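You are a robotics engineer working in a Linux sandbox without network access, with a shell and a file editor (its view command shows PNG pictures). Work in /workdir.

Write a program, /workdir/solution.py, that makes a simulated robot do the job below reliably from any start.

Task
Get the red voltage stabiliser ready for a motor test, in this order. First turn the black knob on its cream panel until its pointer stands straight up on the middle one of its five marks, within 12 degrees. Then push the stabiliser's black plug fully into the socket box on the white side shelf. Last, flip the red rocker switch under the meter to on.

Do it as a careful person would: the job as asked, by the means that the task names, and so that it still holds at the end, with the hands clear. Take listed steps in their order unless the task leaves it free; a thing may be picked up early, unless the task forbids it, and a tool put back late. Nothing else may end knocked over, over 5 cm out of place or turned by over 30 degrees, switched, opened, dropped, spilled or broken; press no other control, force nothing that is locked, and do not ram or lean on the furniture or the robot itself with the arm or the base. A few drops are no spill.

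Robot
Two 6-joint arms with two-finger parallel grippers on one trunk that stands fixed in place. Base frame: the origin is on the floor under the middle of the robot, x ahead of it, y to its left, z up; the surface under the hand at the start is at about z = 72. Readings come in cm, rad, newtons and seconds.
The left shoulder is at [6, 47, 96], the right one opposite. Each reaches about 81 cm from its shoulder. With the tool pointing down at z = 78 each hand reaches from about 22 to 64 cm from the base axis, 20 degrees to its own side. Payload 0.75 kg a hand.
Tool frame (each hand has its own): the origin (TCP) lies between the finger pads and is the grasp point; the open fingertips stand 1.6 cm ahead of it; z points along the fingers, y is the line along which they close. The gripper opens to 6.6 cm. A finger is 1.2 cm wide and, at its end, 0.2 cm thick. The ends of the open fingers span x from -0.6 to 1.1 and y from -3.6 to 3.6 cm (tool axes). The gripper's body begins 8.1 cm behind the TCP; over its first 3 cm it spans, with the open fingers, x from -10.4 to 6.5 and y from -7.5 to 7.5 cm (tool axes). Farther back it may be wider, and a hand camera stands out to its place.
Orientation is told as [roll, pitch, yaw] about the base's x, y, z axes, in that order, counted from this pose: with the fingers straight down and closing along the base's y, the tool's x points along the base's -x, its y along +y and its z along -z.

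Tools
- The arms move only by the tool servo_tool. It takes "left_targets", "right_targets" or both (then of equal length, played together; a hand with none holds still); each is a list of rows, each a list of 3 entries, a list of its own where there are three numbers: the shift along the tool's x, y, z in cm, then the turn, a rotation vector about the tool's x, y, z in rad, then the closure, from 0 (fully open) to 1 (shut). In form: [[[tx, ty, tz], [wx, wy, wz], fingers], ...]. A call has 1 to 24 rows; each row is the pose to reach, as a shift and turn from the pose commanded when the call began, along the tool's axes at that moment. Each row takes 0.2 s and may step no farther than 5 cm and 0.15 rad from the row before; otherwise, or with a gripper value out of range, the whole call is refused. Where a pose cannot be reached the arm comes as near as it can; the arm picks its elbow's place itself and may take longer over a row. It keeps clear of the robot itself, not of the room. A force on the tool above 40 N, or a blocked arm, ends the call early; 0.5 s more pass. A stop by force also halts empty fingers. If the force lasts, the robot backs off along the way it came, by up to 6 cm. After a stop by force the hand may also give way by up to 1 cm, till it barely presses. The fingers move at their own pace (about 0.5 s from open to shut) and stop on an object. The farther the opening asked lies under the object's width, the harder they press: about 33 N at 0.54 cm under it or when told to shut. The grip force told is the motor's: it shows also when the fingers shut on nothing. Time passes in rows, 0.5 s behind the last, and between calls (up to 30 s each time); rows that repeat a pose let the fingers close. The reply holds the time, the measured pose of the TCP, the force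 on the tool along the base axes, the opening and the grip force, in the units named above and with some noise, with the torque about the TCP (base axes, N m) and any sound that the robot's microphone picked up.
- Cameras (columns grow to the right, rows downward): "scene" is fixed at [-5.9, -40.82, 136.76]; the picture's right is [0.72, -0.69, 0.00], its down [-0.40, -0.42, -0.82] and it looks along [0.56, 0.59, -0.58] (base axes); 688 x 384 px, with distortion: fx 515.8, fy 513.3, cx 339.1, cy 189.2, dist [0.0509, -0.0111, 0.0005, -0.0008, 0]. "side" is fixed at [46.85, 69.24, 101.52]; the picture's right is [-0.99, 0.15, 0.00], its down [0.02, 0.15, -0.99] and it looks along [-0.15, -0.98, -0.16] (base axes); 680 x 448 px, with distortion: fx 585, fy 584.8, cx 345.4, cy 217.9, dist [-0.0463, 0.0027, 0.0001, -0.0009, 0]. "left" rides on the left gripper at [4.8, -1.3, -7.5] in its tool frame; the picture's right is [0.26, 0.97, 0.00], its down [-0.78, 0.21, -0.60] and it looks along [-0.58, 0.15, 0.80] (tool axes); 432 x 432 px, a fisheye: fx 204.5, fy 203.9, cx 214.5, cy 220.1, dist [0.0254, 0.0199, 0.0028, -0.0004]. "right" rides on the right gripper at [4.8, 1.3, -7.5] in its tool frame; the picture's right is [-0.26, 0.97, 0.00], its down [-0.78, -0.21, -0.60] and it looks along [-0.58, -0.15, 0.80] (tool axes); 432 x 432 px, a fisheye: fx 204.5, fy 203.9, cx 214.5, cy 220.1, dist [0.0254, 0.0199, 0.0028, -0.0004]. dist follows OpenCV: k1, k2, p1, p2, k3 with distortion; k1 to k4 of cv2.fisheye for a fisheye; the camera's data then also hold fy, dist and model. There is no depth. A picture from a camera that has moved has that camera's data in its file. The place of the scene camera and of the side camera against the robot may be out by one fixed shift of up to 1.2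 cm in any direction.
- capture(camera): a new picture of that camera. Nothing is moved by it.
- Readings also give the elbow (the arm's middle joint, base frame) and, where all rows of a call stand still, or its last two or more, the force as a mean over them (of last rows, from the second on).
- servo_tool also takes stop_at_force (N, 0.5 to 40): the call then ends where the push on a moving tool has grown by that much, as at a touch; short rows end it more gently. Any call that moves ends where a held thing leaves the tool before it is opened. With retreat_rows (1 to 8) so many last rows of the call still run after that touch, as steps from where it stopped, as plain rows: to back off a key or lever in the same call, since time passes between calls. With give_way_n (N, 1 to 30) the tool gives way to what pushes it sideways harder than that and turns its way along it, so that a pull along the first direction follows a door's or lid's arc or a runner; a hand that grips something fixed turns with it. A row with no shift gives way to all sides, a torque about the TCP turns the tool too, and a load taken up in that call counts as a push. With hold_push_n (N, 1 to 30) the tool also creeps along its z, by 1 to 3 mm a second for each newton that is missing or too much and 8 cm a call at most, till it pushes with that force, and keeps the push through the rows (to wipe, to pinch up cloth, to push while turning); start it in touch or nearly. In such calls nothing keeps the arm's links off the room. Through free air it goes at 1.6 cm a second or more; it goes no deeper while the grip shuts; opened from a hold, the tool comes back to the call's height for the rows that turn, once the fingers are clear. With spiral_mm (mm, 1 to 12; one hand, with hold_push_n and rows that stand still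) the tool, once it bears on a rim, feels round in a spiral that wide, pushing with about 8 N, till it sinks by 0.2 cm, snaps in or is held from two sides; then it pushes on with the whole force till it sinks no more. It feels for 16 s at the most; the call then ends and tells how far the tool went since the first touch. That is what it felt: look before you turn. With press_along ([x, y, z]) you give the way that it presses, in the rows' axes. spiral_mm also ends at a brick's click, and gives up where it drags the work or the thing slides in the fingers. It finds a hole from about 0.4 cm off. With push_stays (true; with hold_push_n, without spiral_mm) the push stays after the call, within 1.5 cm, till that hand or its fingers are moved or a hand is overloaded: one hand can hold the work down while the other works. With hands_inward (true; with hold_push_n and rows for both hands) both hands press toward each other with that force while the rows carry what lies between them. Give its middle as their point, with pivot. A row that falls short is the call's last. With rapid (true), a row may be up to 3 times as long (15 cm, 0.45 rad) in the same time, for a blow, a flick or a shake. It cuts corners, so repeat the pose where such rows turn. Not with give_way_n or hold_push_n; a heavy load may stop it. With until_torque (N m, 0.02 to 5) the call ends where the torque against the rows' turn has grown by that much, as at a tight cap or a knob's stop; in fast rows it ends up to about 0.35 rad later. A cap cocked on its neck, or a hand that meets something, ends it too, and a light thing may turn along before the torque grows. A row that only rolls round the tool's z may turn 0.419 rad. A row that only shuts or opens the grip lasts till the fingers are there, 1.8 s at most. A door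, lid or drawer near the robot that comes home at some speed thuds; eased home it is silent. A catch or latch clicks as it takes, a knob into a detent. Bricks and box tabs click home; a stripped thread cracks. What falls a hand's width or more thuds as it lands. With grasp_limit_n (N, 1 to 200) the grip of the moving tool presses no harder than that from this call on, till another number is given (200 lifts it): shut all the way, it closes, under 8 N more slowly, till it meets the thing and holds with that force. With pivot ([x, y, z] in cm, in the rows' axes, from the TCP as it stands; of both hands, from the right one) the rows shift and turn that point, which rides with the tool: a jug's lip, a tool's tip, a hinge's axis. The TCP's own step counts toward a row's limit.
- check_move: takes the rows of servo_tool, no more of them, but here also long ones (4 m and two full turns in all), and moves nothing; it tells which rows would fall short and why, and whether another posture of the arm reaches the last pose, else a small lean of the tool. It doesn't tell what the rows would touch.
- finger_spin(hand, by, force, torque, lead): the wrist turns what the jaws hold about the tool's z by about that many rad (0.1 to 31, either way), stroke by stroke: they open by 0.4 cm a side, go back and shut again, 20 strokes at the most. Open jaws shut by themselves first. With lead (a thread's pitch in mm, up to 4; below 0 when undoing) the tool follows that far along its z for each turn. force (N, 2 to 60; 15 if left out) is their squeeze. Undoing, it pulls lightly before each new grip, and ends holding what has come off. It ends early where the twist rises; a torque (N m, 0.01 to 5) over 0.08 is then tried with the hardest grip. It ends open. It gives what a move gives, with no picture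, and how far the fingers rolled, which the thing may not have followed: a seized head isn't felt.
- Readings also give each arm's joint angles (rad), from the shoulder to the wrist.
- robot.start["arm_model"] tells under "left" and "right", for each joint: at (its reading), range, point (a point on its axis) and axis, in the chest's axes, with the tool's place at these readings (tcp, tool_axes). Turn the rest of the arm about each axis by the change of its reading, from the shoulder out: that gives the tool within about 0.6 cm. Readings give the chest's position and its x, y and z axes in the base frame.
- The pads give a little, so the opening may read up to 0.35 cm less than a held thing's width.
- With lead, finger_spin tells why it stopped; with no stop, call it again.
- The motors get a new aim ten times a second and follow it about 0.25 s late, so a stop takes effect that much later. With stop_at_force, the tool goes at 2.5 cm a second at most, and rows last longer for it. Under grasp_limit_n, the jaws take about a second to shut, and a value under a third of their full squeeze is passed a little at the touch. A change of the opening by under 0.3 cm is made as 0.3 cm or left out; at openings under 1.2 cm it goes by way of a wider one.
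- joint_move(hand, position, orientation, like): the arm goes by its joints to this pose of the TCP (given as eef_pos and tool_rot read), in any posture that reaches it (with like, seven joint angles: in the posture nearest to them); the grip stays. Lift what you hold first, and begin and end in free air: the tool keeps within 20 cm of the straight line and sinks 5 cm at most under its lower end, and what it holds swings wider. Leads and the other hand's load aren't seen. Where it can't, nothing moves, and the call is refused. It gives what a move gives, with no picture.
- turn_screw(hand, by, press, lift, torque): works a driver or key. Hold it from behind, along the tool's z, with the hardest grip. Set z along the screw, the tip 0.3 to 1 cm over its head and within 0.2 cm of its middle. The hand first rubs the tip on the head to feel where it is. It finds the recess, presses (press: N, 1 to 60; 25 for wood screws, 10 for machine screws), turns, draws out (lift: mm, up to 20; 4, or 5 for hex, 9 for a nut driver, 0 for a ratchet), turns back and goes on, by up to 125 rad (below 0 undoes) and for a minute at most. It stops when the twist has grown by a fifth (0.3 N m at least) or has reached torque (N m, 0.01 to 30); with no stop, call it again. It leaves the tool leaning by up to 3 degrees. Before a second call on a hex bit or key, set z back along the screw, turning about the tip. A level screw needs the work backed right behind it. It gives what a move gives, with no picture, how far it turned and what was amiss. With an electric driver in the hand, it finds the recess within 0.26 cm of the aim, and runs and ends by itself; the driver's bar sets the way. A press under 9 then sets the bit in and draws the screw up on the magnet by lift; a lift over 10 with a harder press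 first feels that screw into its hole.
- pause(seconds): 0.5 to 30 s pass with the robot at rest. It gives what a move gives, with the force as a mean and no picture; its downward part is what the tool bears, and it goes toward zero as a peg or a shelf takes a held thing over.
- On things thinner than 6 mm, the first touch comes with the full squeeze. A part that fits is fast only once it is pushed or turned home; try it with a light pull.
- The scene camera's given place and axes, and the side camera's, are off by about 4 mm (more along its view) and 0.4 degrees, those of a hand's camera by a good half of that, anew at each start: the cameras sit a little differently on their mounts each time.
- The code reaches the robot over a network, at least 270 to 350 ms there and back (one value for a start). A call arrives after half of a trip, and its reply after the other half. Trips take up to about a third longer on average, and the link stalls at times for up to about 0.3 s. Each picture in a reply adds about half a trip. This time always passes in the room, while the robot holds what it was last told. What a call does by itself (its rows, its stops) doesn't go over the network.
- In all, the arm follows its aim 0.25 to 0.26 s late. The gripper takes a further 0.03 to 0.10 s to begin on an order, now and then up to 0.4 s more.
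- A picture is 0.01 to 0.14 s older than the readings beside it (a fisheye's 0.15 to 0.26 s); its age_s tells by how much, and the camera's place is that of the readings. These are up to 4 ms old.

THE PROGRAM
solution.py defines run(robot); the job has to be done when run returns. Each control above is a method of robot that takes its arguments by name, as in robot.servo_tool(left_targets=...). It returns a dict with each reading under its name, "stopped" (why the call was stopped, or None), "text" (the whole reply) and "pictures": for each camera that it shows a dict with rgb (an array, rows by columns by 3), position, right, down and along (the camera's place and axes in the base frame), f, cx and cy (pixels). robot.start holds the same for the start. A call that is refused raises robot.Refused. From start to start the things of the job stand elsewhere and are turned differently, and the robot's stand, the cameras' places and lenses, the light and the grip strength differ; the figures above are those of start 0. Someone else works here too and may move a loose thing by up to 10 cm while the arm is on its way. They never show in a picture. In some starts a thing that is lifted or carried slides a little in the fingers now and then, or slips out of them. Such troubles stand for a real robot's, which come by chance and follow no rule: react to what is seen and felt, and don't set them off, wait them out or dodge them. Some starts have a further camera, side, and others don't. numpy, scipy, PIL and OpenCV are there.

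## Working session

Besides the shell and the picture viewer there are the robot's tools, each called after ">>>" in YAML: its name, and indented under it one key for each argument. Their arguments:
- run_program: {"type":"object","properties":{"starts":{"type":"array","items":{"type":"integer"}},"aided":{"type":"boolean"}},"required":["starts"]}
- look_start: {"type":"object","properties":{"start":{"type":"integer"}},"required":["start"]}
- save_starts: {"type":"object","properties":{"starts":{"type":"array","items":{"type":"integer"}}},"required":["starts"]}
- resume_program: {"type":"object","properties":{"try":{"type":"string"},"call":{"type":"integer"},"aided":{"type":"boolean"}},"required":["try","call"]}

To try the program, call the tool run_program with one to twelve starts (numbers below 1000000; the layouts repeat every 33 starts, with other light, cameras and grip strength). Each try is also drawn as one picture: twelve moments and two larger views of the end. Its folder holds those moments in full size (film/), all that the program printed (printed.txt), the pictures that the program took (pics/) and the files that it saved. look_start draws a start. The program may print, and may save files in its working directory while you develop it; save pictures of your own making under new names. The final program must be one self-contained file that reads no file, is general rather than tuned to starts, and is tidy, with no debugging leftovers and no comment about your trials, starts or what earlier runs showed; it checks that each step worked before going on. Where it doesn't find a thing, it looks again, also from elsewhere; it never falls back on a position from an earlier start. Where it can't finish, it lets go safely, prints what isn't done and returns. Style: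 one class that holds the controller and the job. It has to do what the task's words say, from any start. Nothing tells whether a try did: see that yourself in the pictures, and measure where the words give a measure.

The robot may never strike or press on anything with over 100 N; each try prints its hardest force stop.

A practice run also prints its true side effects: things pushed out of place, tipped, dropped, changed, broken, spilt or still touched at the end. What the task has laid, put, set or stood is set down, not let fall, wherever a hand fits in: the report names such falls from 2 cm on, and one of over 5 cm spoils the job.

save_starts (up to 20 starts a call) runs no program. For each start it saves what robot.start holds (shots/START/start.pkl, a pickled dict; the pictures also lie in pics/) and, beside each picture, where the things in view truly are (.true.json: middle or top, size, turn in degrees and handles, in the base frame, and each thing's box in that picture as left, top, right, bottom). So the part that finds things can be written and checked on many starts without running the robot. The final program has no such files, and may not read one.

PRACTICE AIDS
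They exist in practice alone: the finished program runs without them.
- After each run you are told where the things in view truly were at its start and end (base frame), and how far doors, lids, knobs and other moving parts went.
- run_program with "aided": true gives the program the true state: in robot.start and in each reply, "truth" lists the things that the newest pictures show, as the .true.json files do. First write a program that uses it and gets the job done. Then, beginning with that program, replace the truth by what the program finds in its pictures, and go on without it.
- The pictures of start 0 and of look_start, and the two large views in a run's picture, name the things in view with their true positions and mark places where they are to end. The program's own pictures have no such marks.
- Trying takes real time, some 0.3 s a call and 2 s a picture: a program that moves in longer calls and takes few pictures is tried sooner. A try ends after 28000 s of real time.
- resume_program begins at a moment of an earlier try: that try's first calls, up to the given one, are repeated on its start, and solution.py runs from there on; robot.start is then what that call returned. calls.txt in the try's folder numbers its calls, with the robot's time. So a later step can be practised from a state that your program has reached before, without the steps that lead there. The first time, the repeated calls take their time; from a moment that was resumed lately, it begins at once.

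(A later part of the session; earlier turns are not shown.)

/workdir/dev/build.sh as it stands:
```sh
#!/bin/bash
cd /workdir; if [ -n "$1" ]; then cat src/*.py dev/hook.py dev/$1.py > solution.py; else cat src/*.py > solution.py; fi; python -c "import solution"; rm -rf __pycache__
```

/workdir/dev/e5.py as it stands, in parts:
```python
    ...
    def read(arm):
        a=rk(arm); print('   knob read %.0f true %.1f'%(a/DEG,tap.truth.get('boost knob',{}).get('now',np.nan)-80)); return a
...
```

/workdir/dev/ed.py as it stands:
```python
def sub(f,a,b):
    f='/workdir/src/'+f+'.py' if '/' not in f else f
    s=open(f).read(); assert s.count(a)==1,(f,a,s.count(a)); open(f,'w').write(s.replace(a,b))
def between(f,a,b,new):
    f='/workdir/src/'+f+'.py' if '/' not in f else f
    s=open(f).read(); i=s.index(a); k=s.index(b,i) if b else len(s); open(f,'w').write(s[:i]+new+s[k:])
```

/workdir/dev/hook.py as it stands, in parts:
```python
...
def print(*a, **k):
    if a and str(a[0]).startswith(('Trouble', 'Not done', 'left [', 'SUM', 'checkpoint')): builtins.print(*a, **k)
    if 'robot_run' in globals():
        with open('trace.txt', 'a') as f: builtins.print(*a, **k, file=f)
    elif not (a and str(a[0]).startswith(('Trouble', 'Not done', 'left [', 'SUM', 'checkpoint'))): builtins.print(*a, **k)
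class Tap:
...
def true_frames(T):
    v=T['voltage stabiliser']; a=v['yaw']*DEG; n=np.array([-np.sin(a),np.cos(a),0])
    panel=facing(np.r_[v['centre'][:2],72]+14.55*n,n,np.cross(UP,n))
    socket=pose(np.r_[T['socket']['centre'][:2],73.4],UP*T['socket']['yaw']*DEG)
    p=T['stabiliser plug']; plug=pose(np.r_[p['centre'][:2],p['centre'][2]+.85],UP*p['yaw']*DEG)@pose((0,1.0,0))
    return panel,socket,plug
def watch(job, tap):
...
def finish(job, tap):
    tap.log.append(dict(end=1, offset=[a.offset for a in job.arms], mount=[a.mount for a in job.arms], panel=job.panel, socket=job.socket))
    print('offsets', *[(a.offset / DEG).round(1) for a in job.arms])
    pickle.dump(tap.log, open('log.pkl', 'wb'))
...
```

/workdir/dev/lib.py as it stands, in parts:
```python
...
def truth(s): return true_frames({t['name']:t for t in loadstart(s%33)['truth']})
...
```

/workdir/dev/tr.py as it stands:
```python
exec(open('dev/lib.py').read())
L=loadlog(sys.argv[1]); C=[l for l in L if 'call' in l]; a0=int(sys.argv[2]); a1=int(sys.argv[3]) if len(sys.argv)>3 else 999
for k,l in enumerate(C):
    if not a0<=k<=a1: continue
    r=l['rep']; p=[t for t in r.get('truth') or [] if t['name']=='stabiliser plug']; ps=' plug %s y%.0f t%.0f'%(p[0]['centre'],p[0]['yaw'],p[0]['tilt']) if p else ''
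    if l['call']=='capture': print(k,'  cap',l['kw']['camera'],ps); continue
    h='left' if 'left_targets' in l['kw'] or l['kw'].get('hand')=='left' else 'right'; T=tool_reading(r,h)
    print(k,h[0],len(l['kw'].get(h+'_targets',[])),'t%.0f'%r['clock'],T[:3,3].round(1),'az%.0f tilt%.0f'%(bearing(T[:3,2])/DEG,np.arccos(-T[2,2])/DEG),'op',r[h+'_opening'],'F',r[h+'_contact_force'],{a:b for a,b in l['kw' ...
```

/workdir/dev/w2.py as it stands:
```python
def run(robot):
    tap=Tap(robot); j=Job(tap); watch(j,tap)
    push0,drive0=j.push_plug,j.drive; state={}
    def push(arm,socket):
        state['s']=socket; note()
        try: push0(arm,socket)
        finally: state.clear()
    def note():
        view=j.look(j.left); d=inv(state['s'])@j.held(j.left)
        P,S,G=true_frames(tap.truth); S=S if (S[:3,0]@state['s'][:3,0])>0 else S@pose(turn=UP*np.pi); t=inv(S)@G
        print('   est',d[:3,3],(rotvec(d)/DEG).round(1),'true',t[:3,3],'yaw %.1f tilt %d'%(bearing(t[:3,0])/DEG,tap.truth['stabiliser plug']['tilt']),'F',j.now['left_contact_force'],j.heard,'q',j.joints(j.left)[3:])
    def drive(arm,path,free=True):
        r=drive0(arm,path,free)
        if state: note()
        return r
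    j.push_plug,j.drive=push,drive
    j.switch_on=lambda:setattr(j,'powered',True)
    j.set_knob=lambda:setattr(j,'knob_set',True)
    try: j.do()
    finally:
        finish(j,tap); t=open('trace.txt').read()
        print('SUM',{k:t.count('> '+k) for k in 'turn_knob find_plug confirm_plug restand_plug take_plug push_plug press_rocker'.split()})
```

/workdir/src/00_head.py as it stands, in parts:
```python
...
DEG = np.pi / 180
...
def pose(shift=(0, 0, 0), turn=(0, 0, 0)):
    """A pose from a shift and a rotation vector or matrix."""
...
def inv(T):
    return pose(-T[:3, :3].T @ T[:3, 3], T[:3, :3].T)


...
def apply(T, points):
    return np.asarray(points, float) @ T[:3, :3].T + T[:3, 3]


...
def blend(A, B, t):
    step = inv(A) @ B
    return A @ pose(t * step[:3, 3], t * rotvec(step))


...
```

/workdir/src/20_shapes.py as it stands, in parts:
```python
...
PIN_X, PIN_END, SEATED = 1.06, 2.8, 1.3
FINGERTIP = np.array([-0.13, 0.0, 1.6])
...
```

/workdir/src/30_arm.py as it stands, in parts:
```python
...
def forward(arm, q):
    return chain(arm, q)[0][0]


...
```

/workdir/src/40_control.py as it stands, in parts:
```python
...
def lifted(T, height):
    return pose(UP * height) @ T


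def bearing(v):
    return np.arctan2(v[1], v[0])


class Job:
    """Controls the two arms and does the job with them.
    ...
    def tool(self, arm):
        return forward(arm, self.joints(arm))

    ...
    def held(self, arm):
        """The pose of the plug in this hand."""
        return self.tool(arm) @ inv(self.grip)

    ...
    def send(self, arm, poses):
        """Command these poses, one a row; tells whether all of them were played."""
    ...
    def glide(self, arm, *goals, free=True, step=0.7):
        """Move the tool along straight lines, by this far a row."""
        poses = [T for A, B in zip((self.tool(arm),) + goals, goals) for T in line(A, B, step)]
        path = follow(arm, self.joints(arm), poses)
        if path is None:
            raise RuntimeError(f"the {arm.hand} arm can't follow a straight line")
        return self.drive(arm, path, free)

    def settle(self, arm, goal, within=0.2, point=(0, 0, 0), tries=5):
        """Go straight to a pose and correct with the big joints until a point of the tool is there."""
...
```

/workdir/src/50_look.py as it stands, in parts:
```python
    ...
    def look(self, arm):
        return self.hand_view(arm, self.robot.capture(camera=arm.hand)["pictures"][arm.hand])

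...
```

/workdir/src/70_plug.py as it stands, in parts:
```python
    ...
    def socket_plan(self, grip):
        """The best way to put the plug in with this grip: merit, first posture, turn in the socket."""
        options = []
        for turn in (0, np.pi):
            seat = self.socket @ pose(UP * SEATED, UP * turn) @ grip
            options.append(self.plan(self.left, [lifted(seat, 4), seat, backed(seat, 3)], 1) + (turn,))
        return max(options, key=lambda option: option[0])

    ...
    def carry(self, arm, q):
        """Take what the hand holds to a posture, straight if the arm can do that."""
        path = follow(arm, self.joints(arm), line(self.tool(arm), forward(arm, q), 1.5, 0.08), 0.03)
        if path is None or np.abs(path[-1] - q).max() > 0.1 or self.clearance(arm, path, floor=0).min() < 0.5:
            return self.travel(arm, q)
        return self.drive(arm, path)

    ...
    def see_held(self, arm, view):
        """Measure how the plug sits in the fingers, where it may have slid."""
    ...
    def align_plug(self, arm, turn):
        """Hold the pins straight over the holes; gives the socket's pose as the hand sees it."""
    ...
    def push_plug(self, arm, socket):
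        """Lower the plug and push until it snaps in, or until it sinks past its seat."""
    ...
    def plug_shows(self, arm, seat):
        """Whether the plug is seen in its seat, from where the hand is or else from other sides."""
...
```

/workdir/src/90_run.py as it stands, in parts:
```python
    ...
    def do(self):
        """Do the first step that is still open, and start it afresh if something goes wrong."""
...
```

```bash
cd /workdir && python dev/tr.py 024_start54 47 60 | cut -c1-220; python dev/tr.py 024_start45 47 57 | cut -c1-220;  python dev/tr.py 023_start49 63 70 | cut -c1-220; python dev/tr.py 023_start54 60 67 | cut -c1-220;  python dev/tr.py 023_start54 80 87 | cut -c1-220
```

```text
47 l 3 t94 [56.9  6.1 76.1] az-48 tilt35 op 3.3 F [-3.1, 1.1, -1.5]   
48   cap left  plug [57.9, 5.5, 74.4] y44 t2
49 l 4 t96 [56.9  5.8 75.4] az-47 tilt35 op 3.3 F [-14.7, 11.5, 6.7]   
50   cap left  plug [57.9, 5.3, 73.7] y43 t1
51 l 3 t98 [57.1  5.9 75.2] az-46 tilt36 op 3.3 F [3.5, -3.9, 5.1]   
52   cap left  plug [58.1, 5.4, 73.5] y44 t1
53 l 4 t100 [57.1  5.9 75.1] az-46 tilt36 op 3.3 F [-14.0, 8.7, 6.9]   
54   cap left  plug [58.1, 5.4, 73.4] y44 t1
55 l 6 t103 [56.9  6.2 75.6] az-46 tilt35 op 3.3 F [-7.4, 5.5, -3.5]  ['heard: snap'] stopped in row 5 (left hand): the force on the tool passed its limit a
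56 l 7 t104 [56.9  6.2 75.7] az-46 tilt35 op 3.3 F [-9.4, 6.2, 1.4]  ['heard: pop'] stopped in row 3 (left hand): the force on the tool passed its limit a
57   cap left  plug [57.9, 5.6, 74.0] y44 t0
58 l 6 t108 [56.9  6.2 78.1] az-46 tilt27 op 3.3 F [-21.1, 15.6, 3.6]   
59   cap left  plug [57.6, 5.8, 76.3] y45 t7
60 l 5 t112 [57.1  6.5 78. ] az-46 tilt36 op 3.3 F [20.3, -15.8, -8.8]   
47 l 3 t95 [53.8  9.9 75.8] az-46 tilt36 op 3.31 F [-13.1, 9.3, 8.9]   
48   cap left  plug [53.1, 10.5, 74.0] y-134 t3
49 l 4 t97 [53.9  9.8 75.8] az-45 tilt36 op 3.31 F [-19.7, 14.5, 15.0]   
50   cap left  plug [53.1, 10.5, 74.0] y-134 t1
51 l 4 t99 [54.   9.8 75.7] az-46 tilt36 op 3.31 F [-4.2, 3.8, 16.4]   
52   cap left  plug [53.2, 10.5, 74.0] y-134 t1
53 l 6 t102 [53.7 10.  75.9] az-45 tilt35 op 3.31 F [-3.8, 3.4, 2.7]   stopped in row 5 (left hand): the force on the tool passed its limit a
54 l 7 t104 [53.9 10.  79.1] az-45 tilt36 op 3.31 F [14.0, -10.1, -10.5]   
55 l 3 t105 [53.9  9.9 79.1] az-45 tilt36 op 3.31 F [5.8, -4.3, -1.7]   
56 l 3 t107 [53.9 10.  79.1] az-45 tilt36 op 3.31 F [2.0, -1.8, -2.5]   
57 l 3 t108 [53.7 10.  78.9] az-45 tilt36 op 3.31 F [10.2, -7.4, -1.8]   
63 l 3 t159 [53.2  8.9 76.1] az-46 tilt34 op 3.31 F [-9.6, 6.1, -1.5]   
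64 l 4 t161 [53.3  8.9 75.4] az-46 tilt35 op 3.31 F [-4.8, 2.6, 6.2]   
65 l 3 t162 [53.3  8.9 75. ] az-45 tilt35 op 3.31 F [-7.6, 4.2, 9.4]   
66 l 6 t164 [53.1  9.  76. ] az-46 tilt34 op 3.31 F [-6.7, 4.7, 3.2]   stopped in row 5 (left hand): the force on the tool passed its limit a
67 l 6 t166 [53.3  9.  78.4] az-45 tilt34 op 3.31 F [13.0, -10.5, -11.3]   
68 l 3 t168 [53.4  9.  78.7] az-44 tilt35 op 3.31 F [17.1, -13.7, -8.8]   
69   cap left  plug [53.3, 10.5, 76.9] y-134 t2
70 l 4 t171 [53.4  9.  77.8] az-46 tilt36 op 3.31 F [3.2, -3.3, 4.2]   
60 l 3 t154 [56.8  6.2 76. ] az-46 tilt38 op 3.3 F [2.9, -3.7, -0.5]   
61 l 3 t156 [56.9  6.1 76.1] az-46 tilt38 op 3.3 F [-10.3, 7.6, -0.6]   
62 l 4 t158 [56.7  5.9 75.2] az-45 tilt38 op 3.3 F [3.0, -2.3, 4.7]   
63 l 3 t159 [56.9  5.9 75.1] az-45 tilt39 op 3.3 F [-16.6, 8.1, 10.4]   
64 l 6 t161 [56.7  6.2 75.6] az-45 tilt38 op 3.3 F [-8.3, 5.8, 0.0]   stopped in row 5 (left hand): the force on the tool passed its limit a
65 l 7 t163 [56.8  6.4 78.2] az-44 tilt38 op 3.3 F [19.4, -12.8, -9.2]   
66 l 3 t165 [56.9  6.3 78.3] az-44 tilt38 op 3.3 F [1.5, -2.5, -3.7]   
67 l 3 t166 [57.   6.1 78.7] az-44 tilt38 op 3.3 F [7.2, -4.8, -7.8]   
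80 l 4 t187 [56.9  6.1 75.7] az-46 tilt38 op 3.3 F [-19.0, 13.2, 11.4]   
81 l 4 t189 [56.9  6.1 75.6] az-46 tilt38 op 3.3 F [-26.3, 17.8, 16.5]   
82 l 4 t190 [56.9  6.1 75.6] az-46 tilt38 op 3.3 F [-7.7, 6.1, 3.9]   stopped in row 3 (left hand): the force on the tool passed its limit a
83 l 5 t192 [57.   6.1 75.6] az-46 tilt37 op 3.3 F [-8.5, 7.2, 4.2]  ['heard: snap'] stopped in row 4 (left hand): the force on the tool passed its limit a
84 l 3 t194 [56.9  6.1 75.5] az-46 tilt37 op 3.3 F [7.1, -5.4, 0.0]   
85 l 4 t196 [57.   6.1 75.6] az-47 tilt38 op 6.6 F [-0.4, 0.4, 0.2]   
86 l 8 t198 [55.5  8.  78.7] az-46 tilt38 op 6.6 F [17.3, -13.1, -8.1]   
87   cap left  plug [57.9, 5.7, 73.9] y44 t0
```

```bash
cd /workdir && cat > /tmp/e.py <<'EOF'
exec(open('dev/ed.py').read())
between('src/70_plug.py','    def push_plug(self','    def plug_shows(self','''    def push_plug(self, arm, socket):
        """Lower the plug and push it home; if it sinks without a snap, wiggle it to find the holes.

        The arm stretches a little as it bears down, so it aims that much short.
        """
        inward = bearing(arm.shoulder - socket[:3, 3])

        def over(height, aside=0.15, way=0.0):
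            return pose((aside * np.cos(inward + way), aside * np.sin(inward + way), height)) @ socket @ self.grip

        for height, within in ((PIN_END, 0.25), (SEATED + 0.5, 0.13)):
            self.settle(arm, over(height), within, inv(self.grip)[:3, 3])
        for depth in np.arange(1, 7) * 0.35:
            if not self.latched and (inv(socket) @ self.held(arm))[2, 3] > SEATED - 0.35:
                self.glide(arm, over(SEATED - depth), free=False)
        for way in np.arange(7) * 60 * DEG:
            if not self.latched:
                self.glide(arm, over(SEATED - 0.55, 0.4, way), free=False)

    def insert_plug(self, arm):
        """Carry the plug over and push it home; after a miss, lift it and aim again."""
        self.see_held(arm, self.look(arm))
        if apply(self.grip, FINGERTIP)[2] > 0.75:
            raise RuntimeError("the plug has slid too far in the fingers")
        _, q, turn = self.socket_plan(self.grip)
        if q is None or not self.carry(arm, q):
            raise RuntimeError("there is no way to the socket with this grip")
        for _ in range(4):
            self.push_plug(arm, self.align_plug(arm, turn))
            if not self.latched:
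                self.glide(arm, lifted(self.tool(arm), 2.5), free=False, step=0.4)
            if self.latched:
                return
        raise RuntimeError("the plug doesn't go home")

''')
EOF
cat dev/ed.py; python /tmp/e.py; sed -n '/def align_plug/,/def plug_shows/p' src/70_plug.py
```

```text
def sub(f,a,b):
    f='/workdir/src/'+f+'.py' if '/' not in f else f
    s=open(f).read(); assert s.count(a)==1,(f,a,s.count(a)); open(f,'w').write(s.replace(a,b))
def between(f,a,b,new):
    f='/workdir/src/'+f+'.py' if '/' not in f else f
    s=open(f).read(); i=s.index(a); k=s.index(b,i) if b else len(s); open(f,'w').write(s[:i]+new+s[k:])
    def align_plug(self, arm, turn):
        """Hold the pins straight over the holes; gives the socket's pose as the hand sees it."""
        socket = self.socket @ pose(turn=UP * turn)
        for height in (PIN_END + 1.5, PIN_END + 0.8, PIN_END + 0.8, PIN_END + 0.8):
            self.settle(arm, lifted(socket, height) @ self.grip, 0.2, inv(self.grip)[:3, 3])
            view = self.look(arm)
            self.see_held(arm, view)
            seen = self.see_socket(arm, view)
            socket = pose((self.socket if seen is None else seen)[:3, 3], self.socket[:3, :3]) @ pose(turn=UP * turn)
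            far, askew = gap(self.held(arm), lifted(socket, PIN_END + 0.8))
            if far < 0.4 and askew < 3 * DEG:
                break
        return socket

    def push_plug(self, arm, socket):
        """Lower the plug and push it home; if it sinks without a snap, wiggle it to find the holes.

        The arm stretches a little as it bears down, so it aims that much short.
        """
        inward = bearing(arm.shoulder - socket[:3, 3])

        def over(height, aside=0.15, way=0.0):
            return pose((aside * np.cos(inward + way), aside * np.sin(inward + way), height)) @ socket @ self.grip

        for height, within in ((PIN_END, 0.25), (SEATED + 0.5, 0.13)):
            self.settle(arm, over(height), within, inv(self.grip)[:3, 3])
        for depth in np.arange(1, 7) * 0.35:
            if not self.latched and (inv(socket) @ self.held(arm))[2, 3] > SEATED - 0.35:
                self.glide(arm, over(SEATED - depth), free=False)
        for way in np.arange(7) * 60 * DEG:
            if not self.latched:
                self.glide(arm, over(SEATED - 0.55, 0.4, way), free=False)

    def insert_plug(self, arm):
        """Carry the plug over and push it home; after a miss, lift it and aim again."""
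        self.see_held(arm, self.look(arm))
        if apply(self.grip, FINGERTIP)[2] > 0.75:
            raise RuntimeError("the plug has slid too far in the fingers")
        _, q, turn = self.socket_plan(self.grip)
        if q is None or not self.carry(arm, q):
            raise RuntimeError("there is no way to the socket with this grip")
        for _ in range(4):
            self.push_plug(arm, self.align_plug(arm, turn))
            if not self.latched:
                self.glide(arm, lifted(self.tool(arm), 2.5), free=False, step=0.4)
            if self.latched:
                return
        raise RuntimeError("the plug doesn't go home")

    def plug_shows(self, arm, seat):
```

```bash
cd /workdir && sed -e "s#try: push0(arm,socket)#a=np.random.uniform(0,6.28); print('   est: error way %.0f'%(a/DEG)); socket=socket@pose((0.38*np.cos(a),0.38*np.sin(a),0))\n        try: push0(arm,socket)#" dev/w2.py > dev/w3.py && dev/build.sh w3
```

```text
(no output)
```

>>> run_program:
  starts: [55,57,58,59]
  aided: true

```text
start 55: the program ran to its end; ended at 150 s after 94 calls; force stops 0; side effects: none; picture: runs/025_start55/film.png
truly, at the start (base frame, cm): boost knob middle [44.1, -12.6, 79.6], turned to 0.0 degrees (shut 0.0, open 160.0); stabiliser plug middle [42.5, 5.3, 74.0], turned 26.0 degrees; socket middle [57.3, 13.4, 72.5], turned 45.0 degrees; stabiliser switch middle [51.9, -4.0, 75.6], turned to -12.0 degrees (shut -12.0, open 12.0); voltage stabiliser middle [58.6, -19.3, 80.6], turned 50.0 degrees; purple slot pick middle [44.4, -23.1, 73.0], turned 140.0 degrees; bearing cup middle [41.9, -30.9, 72.8], turned 45.0 degrees; wooden tool handle middle [48.3, -29.1, 73.3], turned 146.0 degrees; stabiliser cord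 middle [58.5, 0.2, 73.0]; insulation film square middle [25.2, -32.3, 72.0], its own corners [[26.6, -33.2, 72.0], [26.2, -31.0, 72.0], [23.9, -31.4, 72.0], [24.3, -33.7, 72.0]], 100% lying open; insulation film square middle [27.4, -35.6, 72.0], its own corners [[27.5, -37.2, 72.0], [29.0, -35.5, 72.0], [27.2, -33.9, 72.0], [25.7, -35.7, 72.0]], 100% lying open; insulation film square middle [22.7, -34.9, 72.0], its own corners [[23.7, -36.2, 72.0], [24.0, -33.9, 72.0], [21.6, -33.6, 72.0], [21.4, -35.9, 72.0]], 100% lying open; insulation film square middle [24.8, -38.1, 72.0], its own corners [[24.5, -39.7, 72.0], [26.4, -38.5, 72.0], [25.2, -36.5, 72.0], [23.2, -37.7, 72.0]], 100% lying open; gas lighter middle [53.7, -39.1, 72.6], turned 7.0 degrees; insulation film square middle [20.1, -37.4, 72.0], its own corners [[20.8, -38.9, 72.0], [21.7, -36.8, 72.0], [19.5, -35.9, 72.0], [18.6, -38.0, 72.0]], 100% lying open; small motor rotor middle [44.9, -44.3, 74.0], turned 107.0 degrees
truly, at the end (base frame, cm): boost knob middle [44.1, -12.6, 79.6], turned to 0.0 degrees (shut 0.0, open 160.0); stabiliser plug middle [58.0, 12.8, 73.9], turned 46.0 degrees; socket middle [57.3, 13.4, 72.5], turned 45.0 degrees; stabiliser switch middle [51.9, -4.0, 75.6], turned to -12.0 degrees (shut -12.0, open 12.0); insulation film square middle [24.8, -38.1, 72.0], its own corners [[24.5, -39.7, 72.0], [26.4, -38.5, 72.0], [25.2, -36.5, 72.0], [23.2, -37.7, 72.0]], 100% lying open; insulation film square middle [27.4, -35.6, 72.0], its own corners [[27.5, -37.2, 72.0], [29.0, -35.5, 72.0], [27.2, -33.9, 72.0], [25.7, -35.7, 72.0]], 100% lying open; insulation film square middle [22.3, -40.7, 72.0], its own corners [[21.5, -42.1, 72.0], [23.7, -41.5, 72.0], [23.1, -39.2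, 72.0], [20.8, -39.8, 72.0]], 100% lying open; insulation film square middle [22.7, -34.9, 72.0], its own corners [[23.7, -36.2, 72.0], [24.0, -33.9, 72.0], [21.6, -33.6, 72.0], [21.4, -35.9, 72.0]], 100% lying open; insulation film square middle [25.2, -32.3, 72.0], its own corners [[26.6, -33.2, 72.0], [26.2, -31.0, 72.0], [23.9, -31.4, 72.0], [24.3, -33.7, 72.0]], 100% lying open; insulation film square middle [20.1, -37.4, 72.0], its own corners [[20.8, -38.9, 72.0], [21.7, -36.8, 72.0], [19.5, -35.9, 72.0], [18.6, -38.0, 72.0]], 100% lying open; ball bearing middle [17.7, -42.1, 72.5], turned 45.0 degrees; ball bearing middle [15.5, -46.0, 72.5], turned 45.0 degrees; bearing cup middle [41.9, -30.9, 72.8], turned 45.0 degrees; small motor rotor middle [44.9, -44.3, 74.0], turned 107.0 degrees; wooden tool handle middle [48.3, -29.1, 73.3], turned 146.0 degrees; purple slot pick middle [44.4, -23.1, 73.0], turned 140.0 degrees
truly, parts that move: boost knob turns from 0 (shut) to 160 (open) degrees: 0 at the start, 0 to 0 on the way, 0 at the end; stabiliser switch turns from -12 (shut) to 12 (open) degrees: -12 at the start, -12 to -12 on the way, -12 at the end; voltmeter needle turns from 0 (shut) to 90 (open) degrees: -0 at the start, -0 to -0 on the way, -0 at the end
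SUM {'turn_knob': 0, 'find_plug': 1, 'confirm_plug': 1, 'restand_plug': 0, 'take_plug': 1, 'push_plug': 2, 'press_rocker': 0}

start 57: the program ran to its end; ended at 111 s after 50 calls; force stops 0; side effects: none; picture: runs/025_start57/film.png
truly, at the start (base frame, cm): boost knob middle [44.1, -19.7, 79.6], turned to 0.0 degrees (shut 0.0, open 160.0); stabiliser plug middle [33.6, 2.9, 74.0], turned 121.0 degrees; socket middle [57.3, 6.4, 72.5], turned 45.0 degrees; stabiliser switch middle [51.9, -11.1, 75.6], turned to -12.0 degrees (shut -12.0, open 12.0); stabiliser cord middle [53.6, 5.6, 71.7]; voltage stabiliser middle [58.6, -26.3, 80.6], turned 50.0 degrees; purple slot pick middle [44.4, -30.2, 73.0], turned 140.0 degrees; bearing cup middle [41.9, -38.0, 72.8], turned 45.0 degrees; wooden tool handle middle [48.3, -36.2, 73.3], turned 146.0 degrees; insulation film square middle [25.2, -39.4, 72.0], its own corners [[26.6, -40.3, 72.0], [26.2, -38.0, 72.0], [23.9, -38.5, 72.0], [24.3, -40.7, 72.0]], 100% lying open; insulation film square middle [27.4, -42.6, 72.0], its own corners [[27.5, -44.3, 72.0], [29.0, -42.6, 72.0], [27.2, -41.0, 72.0], [25.7, -42.7, 72.0]], 100% lying open; insulation film square middle [22.7, -41.9, 72.0], its own corners [[23.7, -43.2, 72.0], [24.0, -40.9, 72.0], [21.6, -40.6, 72.0], [21.4, -42.9, 72.0]], 100% lying open; insulation film square middle [24.8, -45.2, 72.0], its own corners [[24.5, -46.8, 72.0], [26.4, -45.6, 72.0], [25.2, -43.6, 72.0], [23.2, -44.8, 72.0]], 100% lying open; capacitor with a cream lead middle [55.7, -41.1, 73.5], turned 146.0 degrees; gas lighter middle [53.7, -46.2, 72.6], turned 7.0 degrees; insulation film square middle [20.1, -44.5, 72.0], its own corners [[20.8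, -46.0, 72.0], [21.7, -43.9, 72.0], [19.5, -42.9, 72.0], [18.6, -45.0, 72.0]], 100% lying open
truly, at the end (base frame, cm): boost knob middle [44.1, -19.7, 79.6], turned to 0.0 degrees (shut 0.0, open 160.0); stabiliser plug middle [56.6, 7.0, 73.9], turned -134.0 degrees; socket middle [57.3, 6.4, 72.5], turned 45.0 degrees; stabiliser switch middle [51.9, -11.1, 75.6], turned to -12.0 degrees (shut -12.0, open 12.0); insulation film square middle [25.2, -39.4, 72.0], its own corners [[26.6, -40.3, 72.0], [26.2, -38.0, 72.0], [23.9, -38.5, 72.0], [24.3, -40.7, 72.0]], 100% lying open; insulation film square middle [27.4, -42.6, 72.0], its own corners [[27.5, -44.3, 72.0], [29.0, -42.6, 72.0], [27.2, -41.0, 72.0], [25.7, -42.7, 72.0]], 100% lying open; insulation film square middle [22.7, -41.9, 72.0], its own corners [[23.7, -43.2, 72.0], [24.0, -40.9, 72.0], [21.6, -40.6, 72.0], [21.4, -42.9, 72.0]], 100% lying open; insulation film square middle [24.8, -45.2, 72.0], its own corners [[24.5, -46.8, 72.0], [26.4, -45.6, 72.0], [25.2, -43.6, 72.0], [23.2, -44.8, 72.0]], 100% lying open; insulation film square middle [20.1, -44.5, 72.0], its own corners [[20.8, -46.0, 72.0], [21.7, -43.9, 72.0], [19.5, -42.9, 72.0], [18.6, -45.0, 72.0]], 100% lying open; insulation film square middle [22.3, -47.7, 72.0], its own corners [[21.5, -49.2, 72.0], [23.7, -48.6, 72.0], [23.1, -46.3, 72.0], [20.8, -46.9, 72.0]], 100% lying open; bearing cup middle [41.9, -38.0, 72.8], turned 45.0 degrees; ball bearing middle [17.7, -49.2, 72.5], turned 45.0 degrees; ball bearing middle [15.5, -53.0, 72.5], turned 45.0 degrees; purple slot pick middle [44.4, -30.2, 73.0], turned 140.0 degrees; wooden tool handle middle [48.3, -36.2, 73.3], turned 146.0 degrees; small motor rotor middle [44.9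, -51.4, 74.0], turned 107.0 degrees
truly, parts that move: boost knob turns from 0 (shut) to 160 (open) degrees: 0 at the start, 0 to 0 on the way, 0 at the end; stabiliser switch turns from -12 (shut) to 12 (open) degrees: -12 at the start, -12 to -12 on the way, -12 at the end; voltmeter needle turns from 0 (shut) to 90 (open) degrees: -0 at the start, -0 to -0 on the way, -0 at the end
SUM {'turn_knob': 0, 'find_plug': 1, 'confirm_plug': 1, 'restand_plug': 0, 'take_plug': 1, 'push_plug': 1, 'press_rocker': 0}

start 58: the program ran to its end; ended at 119 s after 59 calls; force stops 0; side effects: none; picture: runs/025_start58/film.png
truly, at the start (base frame, cm): boost knob middle [40.5, -23.2, 79.6], turned to 0.0 degrees (shut 0.0, open 160.0); stabiliser plug middle [33.0, 2.1, 74.0], turned 164.0 degrees; socket middle [53.7, 2.8, 72.5], turned 45.0 degrees; stabiliser switch middle [48.4, -14.6, 75.6], turned to -12.0 degrees (shut -12.0, open 12.0); voltage stabiliser middle [55.1, -29.9, 80.6], turned 50.0 degrees; purple slot pick middle [40.9, -33.7, 73.0], turned 140.0 degrees; wooden tool handle middle [44.7, -39.7, 73.3], turned 146.0 degrees; bearing cup middle [38.4, -41.5, 72.8], turned 45.0 degrees; steel pin middle [41.5, -47.6, 72.1], turned 45.0 degrees; capacitor with a cream lead middle [52.2, -44.7, 73.5], turned 146.0 degrees; lighter button middle [46.4, -49.5, 72.6], slid to -0.0 (shut 0.0, open 0.4); gas lighter middle [50.2, -49.7, 72.6], turned 7.0 degrees; stabiliser cord middle [50.0, 3.7, 71.6]; insulation film square middle [21.7, -42.9, 72.0], its own corners [[23.1, -43.8, 72.0], [22.7, -41.6, 72.0], [20.3, -42.0, 72.0], [20.7, -44.3, 72.0]], 100% lying open; insulation film square middle [23.8, -46.2, 72.0], its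 own corners [[24.0, -47.8, 72.0], [25.5, -46.1, 72.0], [23.7, -44.5, 72.0], [22.2, -46.3, 72.0]], 100% lying open; small counter wheel middle [72.0, -46.6, 86.4], turned to 0.0 degrees (shut 0.0, open 360.0)
truly, at the end (base frame, cm): boost knob middle [40.5, -23.2, 79.6], turned to 0.0 degrees (shut 0.0, open 160.0); stabiliser plug middle [53.1, 3.5, 73.9], turned -135.0 degrees; socket middle [53.7, 2.8, 72.5], turned 45.0 degrees; stabiliser switch middle [48.4, -14.6, 75.6], turned to -12.0 degrees (shut -12.0, open 12.0); insulation film square middle [21.7, -42.9, 72.0], its own corners [[23.1, -43.8, 72.0], [22.7, -41.6, 72.0], [20.3, -42.0, 72.0], [20.7, -44.3, 72.0]], 100% lying open; insulation film square middle [23.8, -46.2, 72.0], its own corners [[24.0, -47.8, 72.0], [25.5, -46.1, 72.0], [23.7, -44.5, 72.0], [22.2, -46.3, 72.0]], 100% lying open; bearing cup middle [38.4, -41.5, 72.8], turned 45.0 degrees; insulation film square middle [19.2, -45.5, 72.0], its own corners [[20.2, -46.8, 72.0], [20.5, -44.5, 72.0], [18.1, -44.2, 72.0], [17.8, -46.5, 72.0]], 100% lying open; insulation film square middle [21.3, -48.7, 72.0], its own corners [[20.9, -50.4, 72.0], [22.9, -49.1, 72.0], [21.6, -47.1, 72.0], [19.7, -48.3, 72.0]], 100% lying open; purple slot pick middle [40.9, -33.7, 73.0], turned 140.0 degrees; insulation film square middle [16.6, -48.0, 72.0], its own corners [[17.2, -49.6, 72.0], [18.2, -47.5, 72.0], [16.0, -46.5, 72.0], [15.0, -48.6, 72.0]], 100% lying open; insulation film square middle [18.7, -51.3, 72.0], its own corners [[17.9, -52.7, 72.0], [20.1, -52.1, 72.0], [19.5, -49.8, 72.0], [17.3, -50.4, 72.0]], 100% lying open; wooden tool handle middle [44.7, -39.7, 73.3], turned 146.0 degrees; steel pin middle [41.5, -47.6, 72.1], turned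 45.0 degrees; ball bearing middle [14.1, -52.8, 72.5], turned 45.0 degrees; voltage stabiliser middle [55.1, -29.9, 80.6], turned 50.0 degrees
truly, parts that move: boost knob turns from 0 (shut) to 160 (open) degrees: 0 at the start, 0 to 0 on the way, 0 at the end; stabiliser switch turns from -12 (shut) to 12 (open) degrees: -12 at the start, -12 to -12 on the way, -12 at the end; lighter button slides from 0 (shut) to 4 (open) mm: -0 at the start, -0 to -0 on the way, -0 at the end; small counter wheel turns from 0 (shut) to 360 (open) degrees: 0 at the start, 0 to 0 on the way, 0 at the end
SUM {'turn_knob': 0, 'find_plug': 1, 'confirm_plug': 1, 'restand_plug': 0, 'take_plug': 1, 'push_plug': 1, 'press_rocker': 0}

start 59: the program ran to its end; ended at 142 s after 78 calls; force stops 0; side effects: none; picture: runs/025_start59/film.png
truly, at the start (base frame, cm): boost knob middle [40.5, -16.1, 79.6], turned to 0.0 degrees (shut 0.0, open 160.0); stabiliser plug middle [32.5, -5.9, 74.0], turned 178.0 degrees; socket middle [53.7, 9.9, 72.5], turned 45.0 degrees; stabiliser switch middle [48.4, -7.6, 75.6], turned to -12.0 degrees (shut -12.0, open 12.0); voltage stabiliser middle [55.1, -22.8, 80.6], turned 50.0 degrees; stabiliser cord middle [47.5, 6.3, 73.0]; purple slot pick middle [40.9, -26.6, 73.0], turned 140.0 degrees; wooden tool handle middle [44.7, -32.6, 73.3], turned 146.0 degrees; bearing cup middle [38.4, -34.5, 72.8], turned 45.0 degrees; insulation film square middle [21.7, -35.9, 72.0], its own corners [[23.1, -36.8, 72.0], [22.7, -34.5, 72.0], [20.3, -34.9, 72.0], [20.7, -37.2, 72.0]], 100% lying open; insulation film square middle [23.8, -39.1, 72.0], its own corners [[24.0, -40.8, 72.0], [25.5, -39.0, 72.0], [23.7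, -37.5, 72.0], [22.2, -39.2, 72.0]], 100% lying open; gas lighter middle [50.2, -42.7, 72.6], turned 7.0 degrees; insulation film square middle [19.2, -38.4, 72.0], its own corners [[20.2, -39.7, 72.0], [20.5, -37.4, 72.0], [18.1, -37.1, 72.0], [17.8, -39.4, 72.0]], 100% lying open; insulation film square middle [21.3, -41.7, 72.0], its own corners [[20.9, -43.3, 72.0], [22.9, -42.1, 72.0], [21.6, -40.0, 72.0], [19.7, -41.2, 72.0]], 100% lying open; small motor rotor middle [41.4, -47.9, 74.0], turned 107.0 degrees; insulation film square middle [16.6, -40.9, 72.0], its own corners [[17.2, -42.5, 72.0], [18.2, -40.4, 72.0], [16.0, -39.4, 72.0], [15.0, -41.5, 72.0]], 100% lying open
truly, at the end (base frame, cm): boost knob middle [40.5, -16.1, 79.6], turned to 0.0 degrees (shut 0.0, open 160.0); stabiliser plug middle [53.1, 10.6, 73.9], turned -135.0 degrees; socket middle [53.7, 9.9, 72.5], turned 45.0 degrees; stabiliser switch middle [48.4, -7.6, 75.6], turned to -12.0 degrees (shut -12.0, open 12.0); insulation film square middle [23.8, -39.1, 72.0], its own corners [[24.0, -40.8, 72.0], [25.5, -39.0, 72.0], [23.7, -37.5, 72.0], [22.2, -39.2, 72.0]], 100% lying open; insulation film square middle [21.7, -35.9, 72.0], its own corners [[23.1, -36.8, 72.0], [22.7, -34.5, 72.0], [20.3, -34.9, 72.0], [20.7, -37.2, 72.0]], 100% lying open; insulation film square middle [21.3, -41.7, 72.0], its own corners [[20.9, -43.3, 72.0], [22.9, -42.1, 72.0], [21.6, -40.0, 72.0], [19.7, -41.2, 72.0]], 100% lying open; insulation film square middle [19.2, -38.4, 72.0], its own corners [[20.2, -39.7, 72.0], [20.5, -37.4, 72.0], [18.1, -37.1, 72.0], [17.8, -39.4, 72.0]], 100% lying open; bearing cup middle [38.4, -34.5, 72.8], turned 45.0 degrees; insulation film square middle [18.7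, -44.2, 72.0], its own corners [[17.9, -45.7, 72.0], [20.2, -45.1, 72.0], [19.5, -42.7, 72.0], [17.3, -43.3, 72.0]], 100% lying open; insulation film square middle [16.6, -40.9, 72.0], its own corners [[17.2, -42.5, 72.0], [18.2, -40.4, 72.0], [16.0, -39.4, 72.0], [15.0, -41.5, 72.0]], 100% lying open; ball bearing middle [14.1, -45.7, 72.5], turned 45.0 degrees; small motor rotor middle [41.4, -47.9, 74.0], turned 107.0 degrees; wooden tool handle middle [44.7, -32.6, 73.3], turned 146.0 degrees; purple slot pick middle [40.9, -26.6, 73.0], turned 140.0 degrees; gas lighter middle [50.2, -42.7, 72.6], turned 7.0 degrees
truly, parts that move: boost knob turns from 0 (shut) to 160 (open) degrees: 0 at the start, 0 to 0 on the way, 0 at the end; stabiliser switch turns from -12 (shut) to 12 (open) degrees: -12 at the start, -12 to -12 on the way, -12 at the end; voltmeter needle turns from 0 (shut) to 90 (open) degrees: -0 at the start, -0 to -0 on the way, -0 at the end
SUM {'turn_knob': 0, 'find_plug': 1, 'confirm_plug': 1, 'restand_plug': 0, 'take_plug': 1, 'push_plug': 2, 'press_rocker': 0}
```

```bash
cd /workdir && for s in 55 57 58 59; do echo == $s; grep -E "est|push_plug|stopped" runs/025_start$s/trace.txt | sed -E 's/\] \[[^]]*\] true/] true/; s/ q \[.*//; s/yaw [-0-9.]* //; s/F \[[^,]*,[^,]*,/Fz/' | cut -c1-120; done
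```

```text
== 55
   est [-0.03  0.06  3.59] true [-0.03  0.01  3.75] tilt 0 Fz -0.5] []
   est: error way 121
> push_plug left call 31
   est [-0.33  0.64  2.76] true [-0.3   0.72  2.85] tilt 1 Fz 4.5] []
   est [-0.32  0.63  1.65] true [-0.3   0.72  1.75] tilt 0 Fz 6.2] []
   est [-0.31  0.35  1.9 ] true [-0.3   0.43  2.05] tilt 1 Fz -0.2] []
   est [-0.39  0.61  1.65] true [-0.37  0.65  1.75] tilt 1 Fz -4.4] []
   est [-0.3   0.43  1.85] true [-0.25  0.5   1.95] tilt 1 Fz 0.0] []
   est [-0.45  0.44  0.76] true [-0.44  0.58  0.95] tilt 1 Fz 7.5] []
   est [-0.16  0.57  0.74] true [-0.16  0.72  0.85] tilt 1 Fz -12.3] []
   est [-0.57  0.41  0.83] true [-0.51  0.5   0.95] tilt 1 Fz 0.9] []
   est [-0.6   0.13  0.66] true [-0.51  0.22  0.75] tilt 1 Fz 6.5] []
   est [-0.28  0.11  0.63] true [-0.23  0.22  0.75] tilt 1 Fz 7.7] []
   est [0.11 0.12 0.65] true [0.12 0.15 0.75] tilt 1 Fz -11.1] []
   est [0.12 0.51 0.63] true [0.12 0.58 0.75] tilt 1 Fz -10.9] []
   est [-0.4   0.58  0.62] true [-0.51  0.65  0.75] tilt 1 Fz -11.8] []
   est [0.13 0.06 3.5 ] true [0.18 0.08 3.75] tilt 1 Fz -7.7] []
   est: error way 143
> push_plug left call 67
   est [-0.46  0.16  2.9 ] true [-0.44  0.29  2.95] tilt 1 Fz 4.7] []
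   est [-0.47  0.47  2.8 ] true [-0.44  0.58  2.95] tilt 0 Fz -10.7] []
   est [-0.46  0.47  1.91] true [-0.44  0.58  2.05] tilt 0 Fz 7.9] []
   est [-0.36  0.38  1.8 ] true [-0.37  0.5   1.95] tilt 0 Fz 6.3] []
   est [-0.27  0.21  1.03] true [-0.3   0.29  1.15] tilt 1 Fz 5.9] []
   est [-0.3   0.33  0.61] true [-0.32  0.43  0.75] tilt 1 Fz 5.2] []
   est [-0.47  0.46  0.66] true [-0.44  0.58  0.75] tilt 1 Fz -12.1] []
   est [-0.7   0.03  1.08] true [-0.65  0.08  1.25] tilt 1 Fz 0.9] []
   est [-0.67 -0.11  0.66] true [-0.72  0.01  0.75] tilt 0 Fz 6.5] []
   est [-0.27 -0.53  1.09] true [-0.3  -0.41  1.25] tilt 1 Fz 0.7] []
   est [-0.03 -0.1   1.08] true [-0.02  0.01  1.25] tilt 0 Fz -4.6] ['snap']
SUM {'turn_knob': 0, 'find_plug': 1, 'confirm_plug': 1, 'restand_plug': 0, 'take_plug': 1, 'push_plug': 2, 'press_rocker
== 57
   est [-0.11 -0.01  3.56] true [-0.02  0.29  3.65] tilt 3 Fz -6.3] []
   est: error way 89
> push_plug left call 33
   est [-0.05  0.35  2.85] true [0.   0.58 2.75] tilt 3 Fz 5.0] []
   est [0.04 0.35 2.12] true [0.07 0.65 2.05] tilt 3 Fz 4.5] []
   est [0.1  0.18 1.69] true [0.14 0.43 1.65] tilt 3 Fz 3.9] []
   est [0.2  0.22 1.68] true [0.28 0.43 1.65] tilt 3 Fz -0.8] []
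   est [0.07 0.21 1.72] true [0.12 0.43 1.65] tilt 3 Fz -8.0] []
   est [0.03 0.11 1.06] true [0.12 0.29 1.15] tilt 0 Fz 12.1] ['snap']
SUM {'turn_knob': 0, 'find_plug': 1, 'confirm_plug': 1, 'restand_plug': 0, 'take_plug': 1, 'push_plug': 1, 'press_rocker
== 58
   est [0.06 0.06 3.52] true [0.12 0.29 3.65] tilt 4 Fz -1.7] []
   est: error way 222
> push_plug left call 38
   est [-0.23 -0.36  2.85] true [-0.21 -0.2   2.85] tilt 3 Fz 5.1] []
   est [-0.21 -0.55  1.57] true [-0.23 -0.34  1.65] tilt 3 Fz 9.3] []
   est [-0.14 -0.42  1.78] true [-0.09 -0.2   1.85] tilt 3 Fz -8.9] []
   est [-0.22 -0.39  1.87] true [-0.23 -0.2   1.95] tilt 4 Fz -2.1] []
   est [-0.25 -0.22  1.44] true [-0.28  0.01  1.45] tilt 4 Fz 9.4] []
   est [-0.07 -0.12  1.38] true [-0.07  0.08  1.45] tilt 4 Fz 11.6] []
   est [-0.09 -0.04  1.36] true [-0.07  0.22  1.35] tilt 4 Fz 14.3] []
   est [-0.07  0.01  1.15] true [-0.07  0.08  1.35] tilt 0 Fz 17.2] ['snap']
SUM {'turn_knob': 0, 'find_plug': 1, 'confirm_plug': 1, 'restand_plug': 0, 'take_plug': 1, 'push_plug': 1, 'press_rocker
== 59
   est [ 0.03 -0.09  3.56] true [-0.02  0.15  3.55] tilt 3 Fz -0.7] []
   est: error way 342
> push_plug left call 32
   est [ 0.59 -0.29  2.71] true [ 0.57 -0.13  2.65] tilt 2 Fz 5.0] []
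   est [ 0.22 -0.31  1.78] true [ 0.21 -0.06  1.75] tilt 2 Fz 6.3] []
   est [ 0.44 -0.24  1.8 ] true [ 0.34 -0.06  1.75] tilt 2 Fz -1.4] []
   est [ 0.48 -0.29  0.88] true [ 0.42 -0.13  0.85] tilt 2 Fz 6.4] []
   est [ 0.49 -0.47  0.81] true [ 0.49 -0.34  0.75] tilt 2 Fz -11.1] []
   est [ 0.69 -0.36  0.77] true [ 0.64 -0.2   0.75] tilt 2 Fz 8.8] []
   est [0.65 0.04 0.79] true [0.64 0.22 0.75] tilt 2 Fz 6.3] []
   est [0.48 0.26 0.81] true [0.42 0.43 0.75] tilt 2 Fz 5.7] []
   est [0.11 0.11 0.8 ] true [0.07 0.22 0.75] tilt 2 Fz -9.1] []
   est [-0.   -0.27  0.8 ] true [ 0.   -0.13  0.75] tilt 2 Fz -10.1] []
   est [ 0.38 -0.4   0.81] true [ 0.35 -0.2   0.75] tilt 2 Fz -10.0] []
   est [-0.02 -0.04  3.71] true [0.   0.15 3.75] tilt 2 Fz 5.4] []
   est: error way 179
> push_plug left call 61
   est [-0.51 -0.06  2.89] true [-0.49  0.08  2.85] tilt 2 Fz 5.5] []
   est [-0.43 -0.24  1.71] true [-0.42 -0.13  1.65] tilt 2 Fz 5.4] []
   est [-0.36 -0.15  1.73] true [-0.42  0.01  1.75] tilt 2 Fz -1.8] []
   est [-0.45 -0.12  0.89] true [-0.42  0.01  0.95] tilt 2 Fz 7.1] []
   est [-0.44 -0.41  0.87] true [-0.42 -0.27  0.85] tilt 2 Fz -11.5] []
   est [-0.06 -0.02  1.22] true [-0.07  0.08  1.35] tilt 0 Fz 10.2] ['snap']
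SUM {'turn_knob': 0, 'find_plug': 1, 'confirm_plug': 1, 'restand_plug': 0, 'take_plug': 1, 'push_plug': 2, 'press_rocker
```

```bash
cd /workdir && cat > /tmp/e.py <<'EOF'
exec(open('dev/ed.py').read())
sub('70_plug','''        for way in np.arange(7) * 60 * DEG:
            if not self.latched:
                self.glide(arm, over(SEATED - 0.55, 0.4, way), free=False)
''','''        for aside, way in [(0.15, 0)] + [(0.35, way * DEG) for way in range(0, 360, 60)]:
            if not self.latched:
                self.glide(arm, over(SEATED - 0.2, aside, way), free=False)
''')
sub('70_plug','def over(height, aside=0.15, way=0.0):','def over(height, aside=0.12, way=0.0):')
sub('70_plug','in [(0.15, 0)] + [','in [(0.1, 0)] + [')
EOF
python /tmp/e.py
cat > dev/w4.py <<'EOF'
# drop the plug at a chosen point of the carry
FRACTION = {FR}
def run(robot):
    tap=Tap(robot); j=Job(tap); watch(j,tap)
    key=round(robot.start['left_eef_pos'][0]*100+robot.start['right_eef_pos'][1]*100)
    carry0=j.carry; state={}
    def carry(arm,q):
        if state: return carry0(arm,q)
        state['done']=1
        a=j.tool(arm); b=forward(arm,q)
        xs=[apply(inv(j.socket),(blend(a,b,t)@inv(j.grip))[:3,3])[0] for t in np.linspace(0,1,101)]
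        want=FRACTION[key%len(FRACTION)]; t=np.argmin(np.abs(np.array(xs)-want))/100
        j.glide(arm,blend(a,b,t),step=1.5)
        print('checkpoint drop at socket-frame',apply(inv(j.socket),j.held(arm)[:3,3]))
        j.now=tap.servo_tool(left_targets=[[[0,0,0],[0,0,0],0.3]]*5)
        j.send(arm,[arm.aim]*4)
    j.carry=carry
    room0=j.room_views
    def room():
        v=room0()
        p=tap.truth['stabiliser plug']; P,S,G=true_frames(tap.truth); print('checkpoint: plug in socket frame',apply(inv(j.socket),G[:3,3]).round(1),'yaw %.0f tilt %.0f'%(p['yaw'],p['tilt']))
        return v
    j.room_views=room
    j.switch_on=lambda:setattr(j,'powered',True)
    j.set_knob=lambda:setattr(j,'knob_set',True)
    try: j.do()
    finally:
        finish(j,tap); t=open('trace.txt').read()
        print('SUM',{k:t.count('> '+k) for k in 'find_plug confirm_plug restand_plug take_plug push_plug'.split()})
EOF
sed 's/{FR}/[-7.5]/' dev/w4.py > dev/w4a.py; dev/build.sh w4a
```

```text
(no output)
```

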